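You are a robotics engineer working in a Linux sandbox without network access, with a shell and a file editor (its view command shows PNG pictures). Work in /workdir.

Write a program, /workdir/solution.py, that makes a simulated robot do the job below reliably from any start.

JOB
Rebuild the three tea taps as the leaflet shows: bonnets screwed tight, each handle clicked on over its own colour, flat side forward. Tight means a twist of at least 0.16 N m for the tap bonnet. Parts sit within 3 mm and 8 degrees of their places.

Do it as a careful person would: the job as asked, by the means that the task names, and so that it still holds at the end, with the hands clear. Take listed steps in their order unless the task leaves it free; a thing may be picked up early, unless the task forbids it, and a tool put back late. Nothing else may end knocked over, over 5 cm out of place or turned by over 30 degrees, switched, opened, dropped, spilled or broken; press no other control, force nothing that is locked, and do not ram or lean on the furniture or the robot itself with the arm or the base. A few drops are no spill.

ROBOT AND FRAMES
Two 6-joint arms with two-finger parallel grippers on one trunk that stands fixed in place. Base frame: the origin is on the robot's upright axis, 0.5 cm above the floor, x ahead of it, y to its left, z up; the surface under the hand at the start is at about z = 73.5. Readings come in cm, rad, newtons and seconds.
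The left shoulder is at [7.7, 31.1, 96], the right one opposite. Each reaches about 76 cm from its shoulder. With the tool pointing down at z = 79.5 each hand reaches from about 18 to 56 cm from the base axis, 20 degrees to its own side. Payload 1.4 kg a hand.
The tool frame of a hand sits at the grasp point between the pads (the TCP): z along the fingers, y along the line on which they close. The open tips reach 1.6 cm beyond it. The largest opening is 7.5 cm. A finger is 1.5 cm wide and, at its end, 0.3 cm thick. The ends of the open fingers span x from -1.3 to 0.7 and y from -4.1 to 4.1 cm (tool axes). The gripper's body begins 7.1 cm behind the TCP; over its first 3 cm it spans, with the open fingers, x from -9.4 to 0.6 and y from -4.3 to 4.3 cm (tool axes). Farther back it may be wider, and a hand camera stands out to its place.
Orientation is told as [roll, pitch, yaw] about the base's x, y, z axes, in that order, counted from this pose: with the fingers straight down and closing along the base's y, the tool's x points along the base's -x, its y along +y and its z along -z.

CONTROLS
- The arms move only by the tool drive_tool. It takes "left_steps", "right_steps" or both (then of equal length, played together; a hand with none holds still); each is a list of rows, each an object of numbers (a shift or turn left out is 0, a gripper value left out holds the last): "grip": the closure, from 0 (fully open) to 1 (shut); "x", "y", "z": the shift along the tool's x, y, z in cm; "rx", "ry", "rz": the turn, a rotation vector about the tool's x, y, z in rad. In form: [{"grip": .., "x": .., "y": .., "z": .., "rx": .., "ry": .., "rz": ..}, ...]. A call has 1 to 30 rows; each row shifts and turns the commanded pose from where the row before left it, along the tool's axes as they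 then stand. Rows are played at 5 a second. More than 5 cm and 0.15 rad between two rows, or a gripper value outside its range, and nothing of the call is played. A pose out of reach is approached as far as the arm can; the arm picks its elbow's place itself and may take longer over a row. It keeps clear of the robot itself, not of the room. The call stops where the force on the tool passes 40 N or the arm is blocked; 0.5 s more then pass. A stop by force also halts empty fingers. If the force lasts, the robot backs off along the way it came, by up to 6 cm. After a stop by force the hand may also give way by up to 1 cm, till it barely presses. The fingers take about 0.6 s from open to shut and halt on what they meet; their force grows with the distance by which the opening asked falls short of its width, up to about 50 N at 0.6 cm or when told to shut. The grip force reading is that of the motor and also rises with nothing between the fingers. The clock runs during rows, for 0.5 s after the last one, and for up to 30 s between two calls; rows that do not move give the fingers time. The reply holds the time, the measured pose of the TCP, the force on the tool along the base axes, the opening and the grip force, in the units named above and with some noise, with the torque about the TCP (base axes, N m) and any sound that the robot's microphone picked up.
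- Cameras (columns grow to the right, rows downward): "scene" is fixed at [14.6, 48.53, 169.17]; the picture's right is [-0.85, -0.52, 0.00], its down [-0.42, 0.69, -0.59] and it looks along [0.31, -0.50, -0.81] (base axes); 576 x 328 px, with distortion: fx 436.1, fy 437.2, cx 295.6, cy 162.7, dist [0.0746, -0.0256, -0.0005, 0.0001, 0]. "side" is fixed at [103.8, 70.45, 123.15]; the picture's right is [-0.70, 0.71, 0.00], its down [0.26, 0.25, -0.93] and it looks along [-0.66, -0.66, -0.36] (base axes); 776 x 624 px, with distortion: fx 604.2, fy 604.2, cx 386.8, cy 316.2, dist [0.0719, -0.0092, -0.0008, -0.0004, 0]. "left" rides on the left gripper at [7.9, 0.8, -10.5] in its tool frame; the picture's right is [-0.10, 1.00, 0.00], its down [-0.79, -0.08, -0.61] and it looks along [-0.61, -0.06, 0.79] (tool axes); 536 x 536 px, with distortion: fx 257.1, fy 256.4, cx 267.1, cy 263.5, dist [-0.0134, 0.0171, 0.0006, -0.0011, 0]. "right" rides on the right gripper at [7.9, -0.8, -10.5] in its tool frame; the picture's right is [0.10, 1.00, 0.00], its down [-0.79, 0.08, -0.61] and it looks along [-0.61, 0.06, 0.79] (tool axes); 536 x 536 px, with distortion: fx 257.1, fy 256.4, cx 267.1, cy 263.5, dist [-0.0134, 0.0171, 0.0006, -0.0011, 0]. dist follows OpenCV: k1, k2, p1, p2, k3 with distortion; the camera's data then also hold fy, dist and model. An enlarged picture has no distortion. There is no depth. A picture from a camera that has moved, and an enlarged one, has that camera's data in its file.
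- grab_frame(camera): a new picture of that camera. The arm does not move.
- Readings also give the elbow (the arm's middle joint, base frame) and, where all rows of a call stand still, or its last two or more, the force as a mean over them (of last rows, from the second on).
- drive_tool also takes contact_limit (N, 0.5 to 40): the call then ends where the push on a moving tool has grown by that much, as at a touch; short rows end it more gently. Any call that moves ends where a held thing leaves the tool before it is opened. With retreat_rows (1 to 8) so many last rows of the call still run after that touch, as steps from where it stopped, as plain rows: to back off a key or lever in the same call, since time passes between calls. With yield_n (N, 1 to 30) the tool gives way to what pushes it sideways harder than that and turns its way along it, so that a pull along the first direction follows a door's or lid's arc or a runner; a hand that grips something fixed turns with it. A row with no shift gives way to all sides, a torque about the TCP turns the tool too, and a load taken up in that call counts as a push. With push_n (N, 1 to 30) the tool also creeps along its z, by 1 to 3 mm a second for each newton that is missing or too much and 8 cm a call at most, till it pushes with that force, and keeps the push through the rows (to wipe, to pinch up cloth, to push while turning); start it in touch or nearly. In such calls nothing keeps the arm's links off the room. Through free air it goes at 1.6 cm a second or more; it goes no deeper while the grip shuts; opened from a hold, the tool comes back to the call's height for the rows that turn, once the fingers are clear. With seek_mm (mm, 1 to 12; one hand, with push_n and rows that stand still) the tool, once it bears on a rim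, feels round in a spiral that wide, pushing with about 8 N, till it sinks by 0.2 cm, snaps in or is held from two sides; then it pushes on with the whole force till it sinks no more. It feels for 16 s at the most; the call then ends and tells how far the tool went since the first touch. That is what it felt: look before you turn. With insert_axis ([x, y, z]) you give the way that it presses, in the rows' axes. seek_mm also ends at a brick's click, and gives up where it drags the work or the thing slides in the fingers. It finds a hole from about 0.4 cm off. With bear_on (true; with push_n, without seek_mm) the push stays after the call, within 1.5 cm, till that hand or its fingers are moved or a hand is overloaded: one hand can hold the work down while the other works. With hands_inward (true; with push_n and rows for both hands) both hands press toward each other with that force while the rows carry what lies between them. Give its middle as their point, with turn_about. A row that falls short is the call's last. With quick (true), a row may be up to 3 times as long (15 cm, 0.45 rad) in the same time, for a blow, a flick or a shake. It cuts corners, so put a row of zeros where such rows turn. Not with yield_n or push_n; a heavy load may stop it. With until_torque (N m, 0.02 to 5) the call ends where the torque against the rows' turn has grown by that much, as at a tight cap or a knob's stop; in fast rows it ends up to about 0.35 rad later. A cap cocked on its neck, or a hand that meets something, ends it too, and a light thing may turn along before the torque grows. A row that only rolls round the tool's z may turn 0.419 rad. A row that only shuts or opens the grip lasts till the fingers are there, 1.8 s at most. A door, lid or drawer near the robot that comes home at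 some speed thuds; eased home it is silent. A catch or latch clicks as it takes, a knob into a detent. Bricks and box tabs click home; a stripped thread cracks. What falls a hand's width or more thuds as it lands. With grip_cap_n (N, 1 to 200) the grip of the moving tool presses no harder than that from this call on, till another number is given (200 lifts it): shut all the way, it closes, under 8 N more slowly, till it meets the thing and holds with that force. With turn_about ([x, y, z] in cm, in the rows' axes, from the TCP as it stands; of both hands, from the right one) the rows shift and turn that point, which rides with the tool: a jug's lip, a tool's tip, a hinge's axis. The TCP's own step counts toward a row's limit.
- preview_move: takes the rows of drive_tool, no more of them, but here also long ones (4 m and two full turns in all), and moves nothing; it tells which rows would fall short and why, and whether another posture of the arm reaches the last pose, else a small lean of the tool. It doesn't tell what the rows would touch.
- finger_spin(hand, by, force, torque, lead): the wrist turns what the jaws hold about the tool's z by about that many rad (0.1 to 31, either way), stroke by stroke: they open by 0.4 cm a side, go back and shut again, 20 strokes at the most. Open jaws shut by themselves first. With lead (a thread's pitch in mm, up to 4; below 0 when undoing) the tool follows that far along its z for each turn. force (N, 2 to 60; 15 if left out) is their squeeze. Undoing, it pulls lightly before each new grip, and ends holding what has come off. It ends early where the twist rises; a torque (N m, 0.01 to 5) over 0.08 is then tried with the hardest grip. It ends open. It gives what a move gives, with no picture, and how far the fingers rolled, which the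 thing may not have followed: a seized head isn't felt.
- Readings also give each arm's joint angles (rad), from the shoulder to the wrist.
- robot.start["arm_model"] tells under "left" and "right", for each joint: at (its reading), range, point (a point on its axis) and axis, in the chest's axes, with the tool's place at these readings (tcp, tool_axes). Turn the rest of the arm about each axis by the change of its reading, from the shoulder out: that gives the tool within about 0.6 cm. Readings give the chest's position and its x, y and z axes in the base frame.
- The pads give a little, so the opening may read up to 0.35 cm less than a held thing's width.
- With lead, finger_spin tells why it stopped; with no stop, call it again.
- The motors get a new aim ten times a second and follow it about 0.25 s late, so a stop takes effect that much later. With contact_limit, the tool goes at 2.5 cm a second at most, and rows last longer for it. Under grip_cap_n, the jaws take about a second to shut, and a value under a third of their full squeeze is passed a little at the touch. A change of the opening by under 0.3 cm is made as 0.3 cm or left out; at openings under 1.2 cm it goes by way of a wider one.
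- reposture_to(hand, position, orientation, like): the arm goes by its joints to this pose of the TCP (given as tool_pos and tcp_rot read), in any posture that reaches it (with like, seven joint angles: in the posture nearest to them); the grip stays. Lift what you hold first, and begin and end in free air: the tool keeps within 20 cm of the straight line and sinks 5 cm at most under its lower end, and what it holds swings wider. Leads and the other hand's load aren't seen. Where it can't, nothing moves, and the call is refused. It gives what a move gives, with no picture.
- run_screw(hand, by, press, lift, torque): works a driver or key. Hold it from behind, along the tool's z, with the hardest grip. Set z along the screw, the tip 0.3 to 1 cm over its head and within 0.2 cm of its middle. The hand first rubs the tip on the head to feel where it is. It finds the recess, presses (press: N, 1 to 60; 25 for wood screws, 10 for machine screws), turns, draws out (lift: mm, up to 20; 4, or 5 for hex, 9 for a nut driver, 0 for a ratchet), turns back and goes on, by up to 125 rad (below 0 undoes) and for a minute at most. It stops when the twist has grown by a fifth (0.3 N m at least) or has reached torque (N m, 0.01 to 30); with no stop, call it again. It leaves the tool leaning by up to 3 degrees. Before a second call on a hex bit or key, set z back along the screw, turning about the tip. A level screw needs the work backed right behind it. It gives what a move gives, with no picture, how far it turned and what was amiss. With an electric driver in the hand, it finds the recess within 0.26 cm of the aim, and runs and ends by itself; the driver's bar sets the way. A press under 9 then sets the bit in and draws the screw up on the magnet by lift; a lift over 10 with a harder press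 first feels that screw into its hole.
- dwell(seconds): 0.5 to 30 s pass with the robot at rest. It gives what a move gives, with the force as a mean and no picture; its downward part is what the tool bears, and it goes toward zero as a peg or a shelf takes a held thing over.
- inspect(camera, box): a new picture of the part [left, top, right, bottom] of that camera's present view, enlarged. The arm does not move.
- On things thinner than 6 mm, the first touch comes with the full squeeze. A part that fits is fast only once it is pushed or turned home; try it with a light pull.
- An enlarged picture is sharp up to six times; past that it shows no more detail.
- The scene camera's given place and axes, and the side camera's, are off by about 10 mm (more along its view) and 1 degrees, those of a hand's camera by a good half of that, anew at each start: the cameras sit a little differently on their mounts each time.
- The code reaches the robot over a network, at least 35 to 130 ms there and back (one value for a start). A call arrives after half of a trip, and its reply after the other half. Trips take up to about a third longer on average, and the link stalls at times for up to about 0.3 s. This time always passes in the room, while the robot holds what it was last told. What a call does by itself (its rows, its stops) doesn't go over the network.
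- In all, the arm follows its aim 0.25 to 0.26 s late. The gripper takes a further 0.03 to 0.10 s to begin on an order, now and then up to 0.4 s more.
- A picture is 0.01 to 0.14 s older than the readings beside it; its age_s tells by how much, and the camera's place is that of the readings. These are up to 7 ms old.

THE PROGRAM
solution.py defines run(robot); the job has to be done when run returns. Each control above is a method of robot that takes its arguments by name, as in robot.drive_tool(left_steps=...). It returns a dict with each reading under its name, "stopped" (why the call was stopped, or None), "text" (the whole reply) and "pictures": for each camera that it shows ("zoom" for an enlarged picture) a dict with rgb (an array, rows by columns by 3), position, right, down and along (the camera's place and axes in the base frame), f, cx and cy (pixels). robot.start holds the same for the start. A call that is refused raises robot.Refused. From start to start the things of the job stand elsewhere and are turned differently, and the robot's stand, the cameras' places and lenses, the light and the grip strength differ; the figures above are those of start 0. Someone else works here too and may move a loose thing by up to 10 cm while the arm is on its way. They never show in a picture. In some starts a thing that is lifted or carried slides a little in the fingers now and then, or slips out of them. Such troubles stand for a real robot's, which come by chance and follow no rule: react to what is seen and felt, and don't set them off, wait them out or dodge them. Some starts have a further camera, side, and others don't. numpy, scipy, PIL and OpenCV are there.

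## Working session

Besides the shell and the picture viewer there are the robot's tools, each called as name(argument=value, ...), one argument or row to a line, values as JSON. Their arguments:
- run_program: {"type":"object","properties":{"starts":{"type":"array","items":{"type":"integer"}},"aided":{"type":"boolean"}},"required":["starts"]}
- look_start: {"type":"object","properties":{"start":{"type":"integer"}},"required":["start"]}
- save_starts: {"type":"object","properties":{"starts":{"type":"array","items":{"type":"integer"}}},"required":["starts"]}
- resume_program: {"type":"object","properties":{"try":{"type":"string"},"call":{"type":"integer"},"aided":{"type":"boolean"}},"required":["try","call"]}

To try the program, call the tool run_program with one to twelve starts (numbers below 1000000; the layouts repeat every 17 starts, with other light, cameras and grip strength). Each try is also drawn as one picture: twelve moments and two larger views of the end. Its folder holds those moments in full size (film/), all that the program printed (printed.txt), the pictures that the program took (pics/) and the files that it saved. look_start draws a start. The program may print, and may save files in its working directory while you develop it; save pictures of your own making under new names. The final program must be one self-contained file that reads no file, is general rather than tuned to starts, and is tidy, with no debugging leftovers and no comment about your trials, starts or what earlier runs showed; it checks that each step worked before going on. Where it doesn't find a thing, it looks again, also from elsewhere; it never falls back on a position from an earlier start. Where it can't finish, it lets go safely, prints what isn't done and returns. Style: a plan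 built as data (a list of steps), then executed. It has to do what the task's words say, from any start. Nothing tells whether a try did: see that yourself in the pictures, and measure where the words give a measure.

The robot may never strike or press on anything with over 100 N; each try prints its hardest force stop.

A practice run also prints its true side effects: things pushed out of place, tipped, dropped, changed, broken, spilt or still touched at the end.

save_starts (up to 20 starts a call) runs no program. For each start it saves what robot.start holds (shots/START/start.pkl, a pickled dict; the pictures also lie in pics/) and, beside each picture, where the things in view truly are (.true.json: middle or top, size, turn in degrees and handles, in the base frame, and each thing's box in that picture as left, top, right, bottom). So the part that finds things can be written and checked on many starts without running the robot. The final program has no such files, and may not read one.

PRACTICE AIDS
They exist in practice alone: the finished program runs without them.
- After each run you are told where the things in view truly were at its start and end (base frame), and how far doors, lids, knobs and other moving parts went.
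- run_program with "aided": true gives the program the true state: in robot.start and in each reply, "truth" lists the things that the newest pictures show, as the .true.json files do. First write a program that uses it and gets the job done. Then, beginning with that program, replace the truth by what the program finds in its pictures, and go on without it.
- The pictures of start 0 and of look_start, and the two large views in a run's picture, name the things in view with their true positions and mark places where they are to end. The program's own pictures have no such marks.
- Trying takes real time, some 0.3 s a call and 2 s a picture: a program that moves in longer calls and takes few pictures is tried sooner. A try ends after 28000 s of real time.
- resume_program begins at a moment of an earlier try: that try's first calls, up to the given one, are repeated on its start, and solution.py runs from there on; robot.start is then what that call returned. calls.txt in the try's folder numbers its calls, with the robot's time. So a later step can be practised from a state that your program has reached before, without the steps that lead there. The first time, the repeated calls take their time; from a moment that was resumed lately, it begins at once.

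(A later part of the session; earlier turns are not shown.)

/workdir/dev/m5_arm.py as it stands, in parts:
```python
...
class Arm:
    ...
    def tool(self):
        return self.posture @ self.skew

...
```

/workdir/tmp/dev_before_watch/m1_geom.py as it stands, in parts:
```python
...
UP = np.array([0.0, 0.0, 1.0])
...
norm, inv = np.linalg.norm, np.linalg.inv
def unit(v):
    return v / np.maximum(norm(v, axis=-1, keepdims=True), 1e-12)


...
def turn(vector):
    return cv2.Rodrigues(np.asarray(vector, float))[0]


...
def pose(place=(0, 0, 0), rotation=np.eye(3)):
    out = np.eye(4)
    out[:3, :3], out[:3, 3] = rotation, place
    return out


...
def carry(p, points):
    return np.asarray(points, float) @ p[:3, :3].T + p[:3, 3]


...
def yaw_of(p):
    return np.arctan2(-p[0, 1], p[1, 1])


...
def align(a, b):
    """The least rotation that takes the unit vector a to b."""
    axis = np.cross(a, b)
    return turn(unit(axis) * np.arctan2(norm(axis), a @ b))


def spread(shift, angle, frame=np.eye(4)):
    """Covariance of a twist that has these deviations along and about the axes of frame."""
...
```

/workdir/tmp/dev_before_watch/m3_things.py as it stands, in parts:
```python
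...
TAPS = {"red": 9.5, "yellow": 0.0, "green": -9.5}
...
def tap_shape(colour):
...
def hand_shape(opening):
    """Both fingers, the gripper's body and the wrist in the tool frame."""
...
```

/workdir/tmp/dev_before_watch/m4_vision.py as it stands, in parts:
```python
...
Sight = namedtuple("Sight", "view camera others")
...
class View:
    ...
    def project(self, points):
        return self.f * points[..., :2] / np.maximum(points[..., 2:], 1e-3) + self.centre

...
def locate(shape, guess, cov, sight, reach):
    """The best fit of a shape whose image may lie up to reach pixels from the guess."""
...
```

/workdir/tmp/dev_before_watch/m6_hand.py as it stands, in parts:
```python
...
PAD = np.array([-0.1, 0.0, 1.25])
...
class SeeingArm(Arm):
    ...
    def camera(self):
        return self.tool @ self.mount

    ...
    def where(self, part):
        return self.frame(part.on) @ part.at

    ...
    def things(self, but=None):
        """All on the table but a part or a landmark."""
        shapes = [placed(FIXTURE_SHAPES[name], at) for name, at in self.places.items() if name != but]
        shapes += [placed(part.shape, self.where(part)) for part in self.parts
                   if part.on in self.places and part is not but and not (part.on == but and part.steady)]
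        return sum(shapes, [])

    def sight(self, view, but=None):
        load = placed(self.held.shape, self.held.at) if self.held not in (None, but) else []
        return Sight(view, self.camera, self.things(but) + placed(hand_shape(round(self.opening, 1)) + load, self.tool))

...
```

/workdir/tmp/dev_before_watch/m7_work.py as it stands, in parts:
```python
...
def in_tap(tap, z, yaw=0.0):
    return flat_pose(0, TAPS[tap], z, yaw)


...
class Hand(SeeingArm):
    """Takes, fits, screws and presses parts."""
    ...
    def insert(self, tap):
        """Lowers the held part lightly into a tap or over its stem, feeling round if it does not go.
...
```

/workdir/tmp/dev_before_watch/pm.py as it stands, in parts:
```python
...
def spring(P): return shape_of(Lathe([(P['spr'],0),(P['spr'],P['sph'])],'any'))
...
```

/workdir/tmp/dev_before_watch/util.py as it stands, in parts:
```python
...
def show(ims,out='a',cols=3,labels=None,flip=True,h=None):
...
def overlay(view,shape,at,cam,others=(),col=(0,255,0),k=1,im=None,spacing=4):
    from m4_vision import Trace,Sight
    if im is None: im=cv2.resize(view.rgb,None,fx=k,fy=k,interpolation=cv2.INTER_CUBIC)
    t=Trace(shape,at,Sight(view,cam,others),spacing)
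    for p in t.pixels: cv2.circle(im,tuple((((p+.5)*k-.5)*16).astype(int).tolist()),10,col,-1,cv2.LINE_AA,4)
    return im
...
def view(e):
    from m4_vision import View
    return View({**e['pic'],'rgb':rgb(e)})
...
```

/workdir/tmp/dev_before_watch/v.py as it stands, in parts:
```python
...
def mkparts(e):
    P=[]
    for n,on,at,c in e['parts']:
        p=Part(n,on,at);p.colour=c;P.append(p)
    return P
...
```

View /workdir/tmp/a.png

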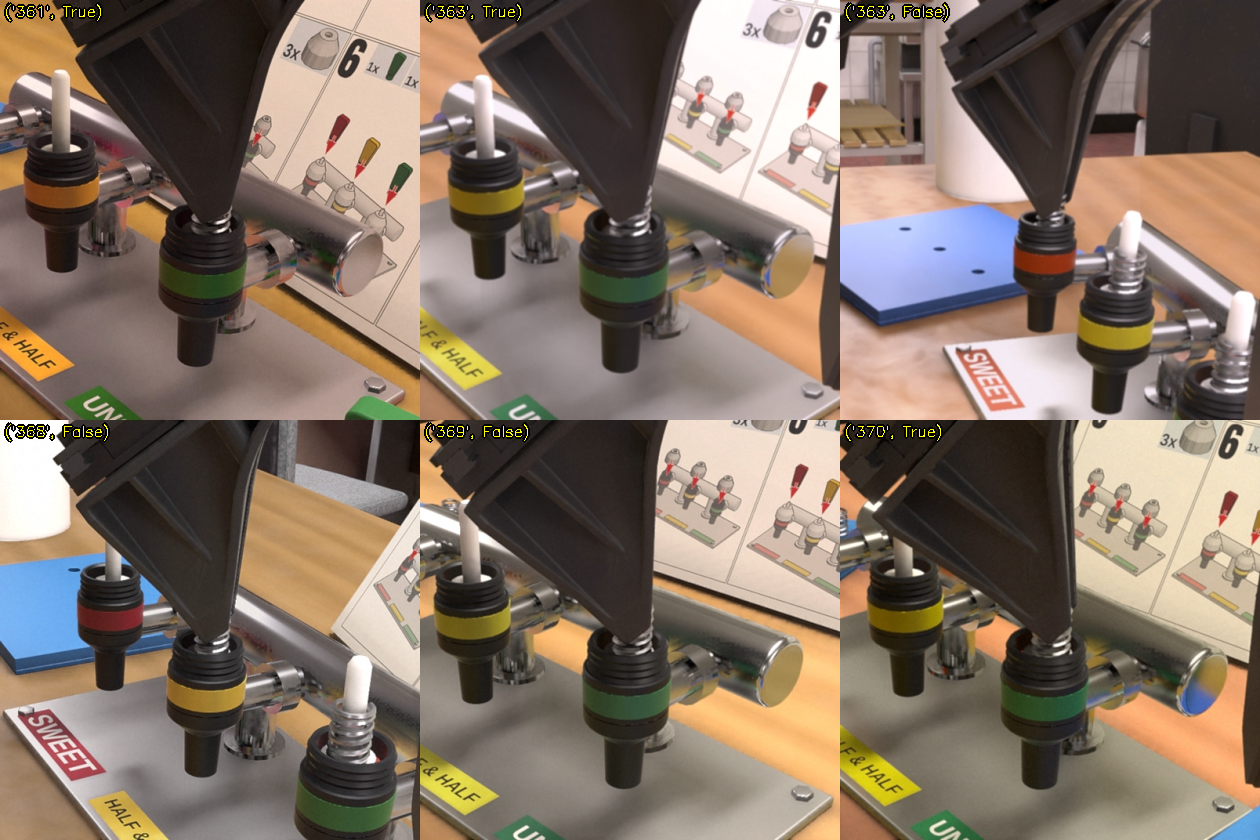

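```bash
cd /workdir; export OMP_NUM_THREADS=1; cat > tmp/t4.py <<'EOF'
import sys;sys.path.insert(0,'/workdir/dev')
from v import *
import pickle,itertools
R=pickle.load(open('/workdir/tmp/land.pkl','rb'))
B=[]
for key,G in itertools.groupby(R,lambda r:(r['run'],r['tap'])):
    G=list(G);s0=np.array(G[0]['T']['stem']['centre']);E=[];s=''
    for r in G[1:]:
        e=r['pics'][0];tool=e['read']@e['skew'];W=turn(UP*yaw_of(tool));at=[a for n,on,a,_ in e['parts'] if on==e['side']][0]
        miss=(carry(tool@at,(0,0,1))-carry(e['places']['stand'],(0,TAPS[r['tap']],10.36)))@W
        tr=(r['T']['spring']['centre']-s0+(0,0,.33))@W
        if tr[2]<.3: E.append(np.r_[tr-miss,miss-r['off']]);s+=' %+.2f/%d'%(tr[0],r['T']['stem']['tilt'])
    E=np.array(E);B.append(E.mean(0));print(key[0],key[1][0],'bias',E.mean(0)[:3].round(2),'sd',E.std(0)[:3].round(2),'ctl',E.mean(0)[3:5].round(2),E.std(0)[3:5].round(2),s)
print(np.mean(B,0),np.std(B,0))
EOF
python3 tmp/t4.py
```

```text
361 g bias [ 0.14 -0.02  0.  ] sd [0.03 0.04 0.03] ctl [0.08 0.01] [0.06 0.05]  +0.28/0 +0.28/1 +0.28/1 +0.28/0 +0.28/1 +0.28/0 +0.28/1 +0.28/1 +0.14/1
361 y bias [ 0.11 -0.07 -0.01] sd [0.08 0.04 0.05] ctl [0.08 0.01] [0.06 0.03]  +0.14/0 +0.14/1 +0.14/1 +0.20/1 +0.14/1 +0.00/1 +0.14/2 +0.28/1 +0.28/2
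363 g bias [ 0.03  0.02 -0.  ] sd [0.03 0.03 0.03] ctl [0.13 0.02] [0.05 0.02]  +0.14/0 +0.14/0 +0.21/0 +0.21/0 +0.07/0 +0.21/0 +0.14/0 +0.21/0 +0.14/0
363 y bias [ 0.17 -0.   -0.03] sd [0.09 0.05 0.05] ctl [0.05 0.01] [0.06 0.03]  +0.14/0 +0.14/0 +0.21/1 +0.14/1 +0.21/2 +0.21/1 +0.21/2 +0.28/3 +0.28/3
363 r bias [ 0.08 -0.03  0.05] sd [0.07 0.04 0.05] ctl [0.11 0.02] [0.06 0.03]  +0.14/0 +0.28/1 +0.22/0 +0.14/0 +0.28/1 +0.14/1 +0.28/0 +0.22/1 +0.22/1
368 g bias [-0.54  0.07  0.04] sd [0.21 0.07 0.1 ] ctl [0.24 0.02] [0.1  0.03]  +0.12/0 -0.44/5 -0.38/6 -0.52/7 -0.22/1 -0.52/8 -0.28/2 -0.36/4
368 y bias [ 0.05 -0.03  0.01] sd [0.06 0.04 0.03] ctl [0.13 0.02] [0.06 0.04]  +0.14/0 +0.21/1 +0.21/1 +0.21/1 +0.07/1 +0.21/1 +0.21/1 +0.28/2 +0.28/1
368 r bias [-0.18 -0.03  0.11] sd [0.05 0.03 0.05] ctl [0.15 0.01] [0.09 0.06]  +0.14/0 +0.07/0 -0.07/0 -0.07/0 +0.00/0 +0.07/0 -0.21/0 -0.07/1 +0.00/0
369 g bias [ 0.04 -0.07  0.13] sd [0.07 0.05 0.13] ctl [0.12 0.03] [0.1  0.11]  +0.22/1 +0.14/0 +0.22/0 +0.08/0 +0.34/8 +0.22/3 +0.14/2 +0.21/2
369 r bias [-0.01 -0.08  0.53] sd [0.07 0.05 0.17] ctl [-0.03 -0.02] [0.06 0.08]  +0.09/0 -0.04/0 +0.14/1 -0.04/0 -0.04/2 -0.13/3 +0.00/2
370 g bias [ 0.07 -0.1   0.07] sd [0.05 0.06 0.05] ctl [0.13 0.01] [0.05 0.05]  +0.14/0 +0.07/0 +0.22/0 +0.15/0 +0.15/1 +0.15/0 +0.15/0 +0.22/2 +0.15/2
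370 y bias [-0.01 -0.03  0.14] sd [0.03 0.07 0.15] ctl [0.11 0.01] [0.1  0.08]  +0.16/1 +0.05/0 +0.08/0 +0.00/0 +0.06/1 +0.00/0 +0.00/0 +0.20/0 +0.14/0
370 r bias [-0.09  0.    0.17] sd [0.09 0.04 0.08] ctl [0.19 0.03] [0.08 0.04]  -0.14/0 -0.20/0 +0.14/2 +0.52/13 +0.14/1 +0.16/1 +0.14/0 +0.14/1 +0.14/4
[-0.011 -0.028  0.094  0.115  0.015 -0.124] [0.176 0.044 0.142 0.061 0.012 0.101]
```

```bash
cd /workdir; export OMP_NUM_THREADS=1; cat > dev/watch.py <<'EOF'
import sys;sys.path.insert(0,'/workdir/dev')
from v import *
from m7_work import *
import pickle,itertools
R=pickle.load(open('/workdir/tmp/land.pkl','rb'))
def mk(e):
    h=Hand.__new__(Hand);h.side=e['side'];h.posture=e['read'];h.skew=e['skew'];h.mount=e['mount'];h.places=dict(e['places']);h.parts=mkparts(e);h.opening=e['w']
    for p in h.parts: p.tap='x' if p.on=='stand' else None
    return h
ims=[];A=[]
for key,G in itertools.groupby(R,lambda r:(r['run'],r['tap'])):
    G=list(G);s0=(np.array(G[0]['T']['stem']['centre'])+(G[0]['T']['plug'] or G[0]['T']['stem'])['centre'])/2;E=[]
    for r in G:
        if not r['T']['spring']:
            e=r['pics'][0];r['T']['spring']=min((t for t in e['truth']+r['pics'][1]['truth'] if 'spring' in t['name']),key=lambda t:norm(t['centre']-e['read'][:3,3]))
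        h,w=map(mk,r['pics']);spring=h.held;v=view(r['pics'][1]);W=turn(UP*yaw_of(h.tool))
        tap=h.places['stand']@in_tap(r['tap'],0)
        cam=h.places['stand']@inv(w.places['stand'])@w.camera
        neck=locate(tap_shape(r['tap'])[:3],tap,spread(0.15,0.002),h.sight(v,'stand')._replace(camera=cam),10)
        cam=tap@inv(neck.pose)@cam
        at=h.where(spring);ray=unit(carry(inv(at),h.camera[:3,3])-spring.middle)
        fit=locate(spring.shape,at,spread((0.02,0.02,0.2),0.003,pose(spring.middle,align(UP,ray)))+spread((0,0,.05),0),h.sight(v,spring)._replace(camera=cam),8)
        fin=locate(hand_shape(h.opening)[2:],h.tool,spread(0.2,0.003),Sight(v,cam,h.things()),14)
        miss=(carry(at,spring.middle)-tap[:3,3])@W;tr=(r['T']['spring']['centre']-s0)@W
        E.append([tr[0]-miss[0],((fit.pose-at)[:3,3]@W)[0],((carry(fin.pose,PAD)-carry(h.tool,PAD))@W)[0],fit.support,fit.count,neck.support,fin.support])
        if r['n'] in(-1,1) and len(ims)<12:
            im=overlay(v,spring.shape,fit.pose,cam,h.sight(v,spring).others,k=2,spacing=4);overlay(v,tap_shape(r['tap'])[:3],tap,cam,im=im,k=2,col=(255,0,0),spacing=6);overlay(v,hand_shape(h.opening)[2:],fin.pose,cam,im=im,k=2,col=(255,255,0),spacing=6)
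            c=(v.project(carry(inv(cam),at[:3,3]))*2).astype(int).clip(170,900);ims.append(im[c[1]-170:c[1]+170,c[0]-170:c[0]+170])
    E=np.array(E);A.append(E);print(key[0],key[1][0],'air',E[0,:5].round(2),'landed',E[1:].mean(0).round(2),'sd',E[1:,:3].std(0).round(2))
A=np.array(A)
for n,X in(('air',A[:,0]),('landed',A[:,1:].reshape(-1,7))):
    mad=lambda x:1.48*np.median(abs(x-np.median(x)))
    print(n,'mad err',mad(X[:,0]),'after spring',np.median(X[:,0]-X[:,1]),mad(X[:,0]-X[:,1]),'after finger',np.median(X[:,0]-X[:,2]),mad(X[:,0]-X[:,2]))
show(ims,cols=4)
EOF
python3 dev/watch.py
```

```text
361 g air [ 0.02 -0.22  0.08  0.4  54.  ] landed [ 0.11  0.04  0.08  0.53 32.56  0.61  0.71] sd [0.03 0.02 0.02]
361 y air [-0.02 -0.06  0.03  0.51 54.  ] landed [ 0.15  0.1   0.04  0.58 22.33  0.66  0.67] sd [0.08 0.05 0.01]
363 g air [-0.07 -0.07  0.05  0.37 74.  ] landed [ 0.03  0.02  0.04  0.47 48.56  0.57  0.58] sd [0.03 0.01 0.01]
363 y air [ 0.    0.02 -0.04  0.51 66.  ] landed [ 0.17  0.11 -0.08  0.45 28.78  0.64  0.39] sd [0.09 0.06 0.03]
363 r air [ 0.08 -0.02  0.08  0.45 45.  ] landed [ 0.05  0.02 -0.06  0.42 15.56  0.63  0.45] sd [0.07 0.05 0.02]
368 g air [-0.07 -0.02  0.06  0.47 76.  ] landed [-0.6  -0.21 -0.04  0.29 69.    0.63  0.39] sd [0.35 0.2  0.12]
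368 y air [-0.09 -0.03  0.06  0.47 59.  ] landed [ 0.05  0.02  0.06  0.56 29.22  0.66  0.65] sd [0.06 0.03 0.02]
368 r air [-0.2  -0.07  0.04  0.51 56.  ] landed [-0.18 -0.    0.08  0.57 16.44  0.71  0.67] sd [0.05 0.07 0.02]
369 g air [ 0.07 -0.04  0.12  0.41 65.  ] landed [ 0.03  0.01  0.06  0.5  42.11  0.61  0.66] sd [0.07 0.08 0.03]
369 r air [-0.26 -0.2   0.01  0.36 39.  ] landed [-0.03 -0.01  0.01  0.4  13.33  0.66  0.72] sd [0.08 0.07 0.02]
370 g air [-0.11 -0.11  0.08  0.48 64.  ] landed [ 0.07  0.1   0.04  0.49 37.56  0.57  0.48] sd [0.05 0.03 0.03]
370 y air [-0.11 -0.17  0.04  0.46 56.  ] landed [-0.04 -0.05  0.05  0.58 22.67  0.62  0.62] sd [0.03 0.04 0.02]
370 r air [-0.16 -0.2   0.05  0.5  52.  ] landed [-0.06  0.01  0.11  0.38 20.56  0.67  0.68] sd [0.09 0.09 0.02]
air mad err 0.11055522061776868 after spring -0.0033297002532869935 0.07557358569284862 after finger -0.13403316579635974 0.11323466399403283
landed mad err 0.11754553468345433 after spring 0.008803942839573944 0.07342439300134584 after finger -0.004305788991932492 0.12397834133480205
```

View /workdir/tmp/a.png

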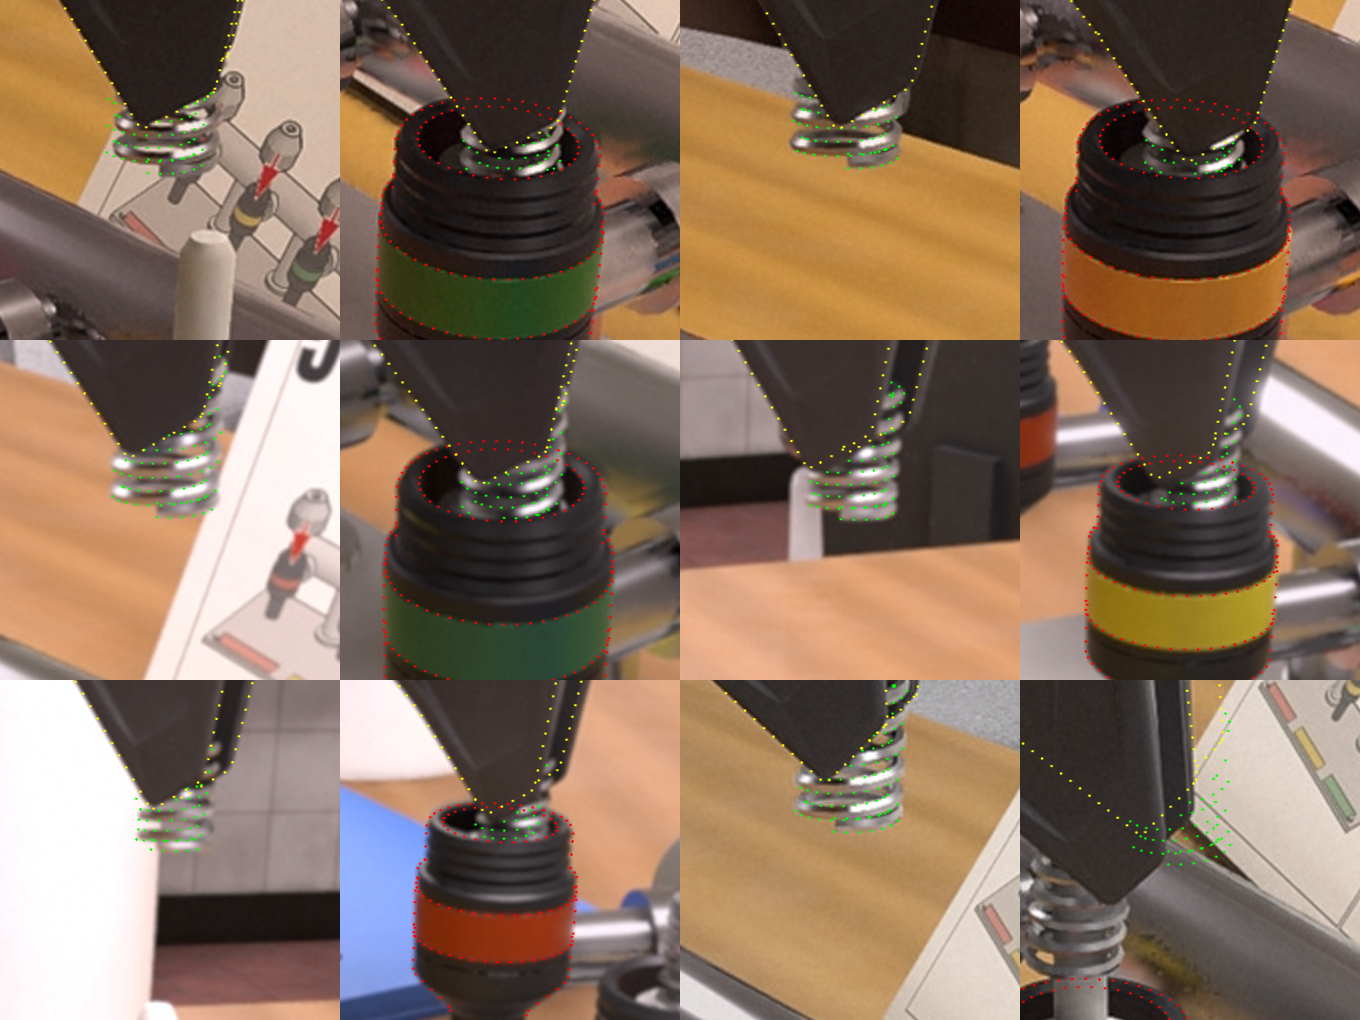

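```bash
cd /workdir; ls dev; wc -l dev/m*.py
```

```text
aims.py
alts.py
alts2.py
ba.py
base0.py
bias.py
brief.py
build.py
cage.py
cover.py
cyc.py
devlog.py
drift.py
dry.py
entry.py
entry2.py
feel.py
fling.py
fr.py
fr2.py
fr3.py
gone.py
kick.py
lag.py
land.py
lat.py
m1_geom.py
m2_shape.py
m3_things.py
m4_vision.py
m5_arm.py
m6_hand.py
m7_work.py
m8_stray.py
m9_job.py
mv.py
offl.py
old
oor.py
oor2.py
pm.py
r1.py
rec.py
rel.py
rel2.py
rel3.py
rel4.py
rel5.py
sink.py
snap.py
spr.py
st.sh
stands.py
steer.py
sub.py
sum.py
swsup.py
track.py
util.py
v.py
watch.py
when.py
x1.py
x10.py
x11.py
x12.py
x13.py
x2.py
x3.py
x4.py
x5.py
x6.py
x7.py
x8.py
x9.py
   91 dev/m1_geom.py
  228 dev/m2_shape.py
  158 dev/m3_things.py
  179 dev/m4_vision.py
  197 dev/m5_arm.py
  207 dev/m6_hand.py
  372 dev/m7_work.py
  107 dev/m8_stray.py
  260 dev/m9_job.py
    9 dev/mv.py
 1808 total
```

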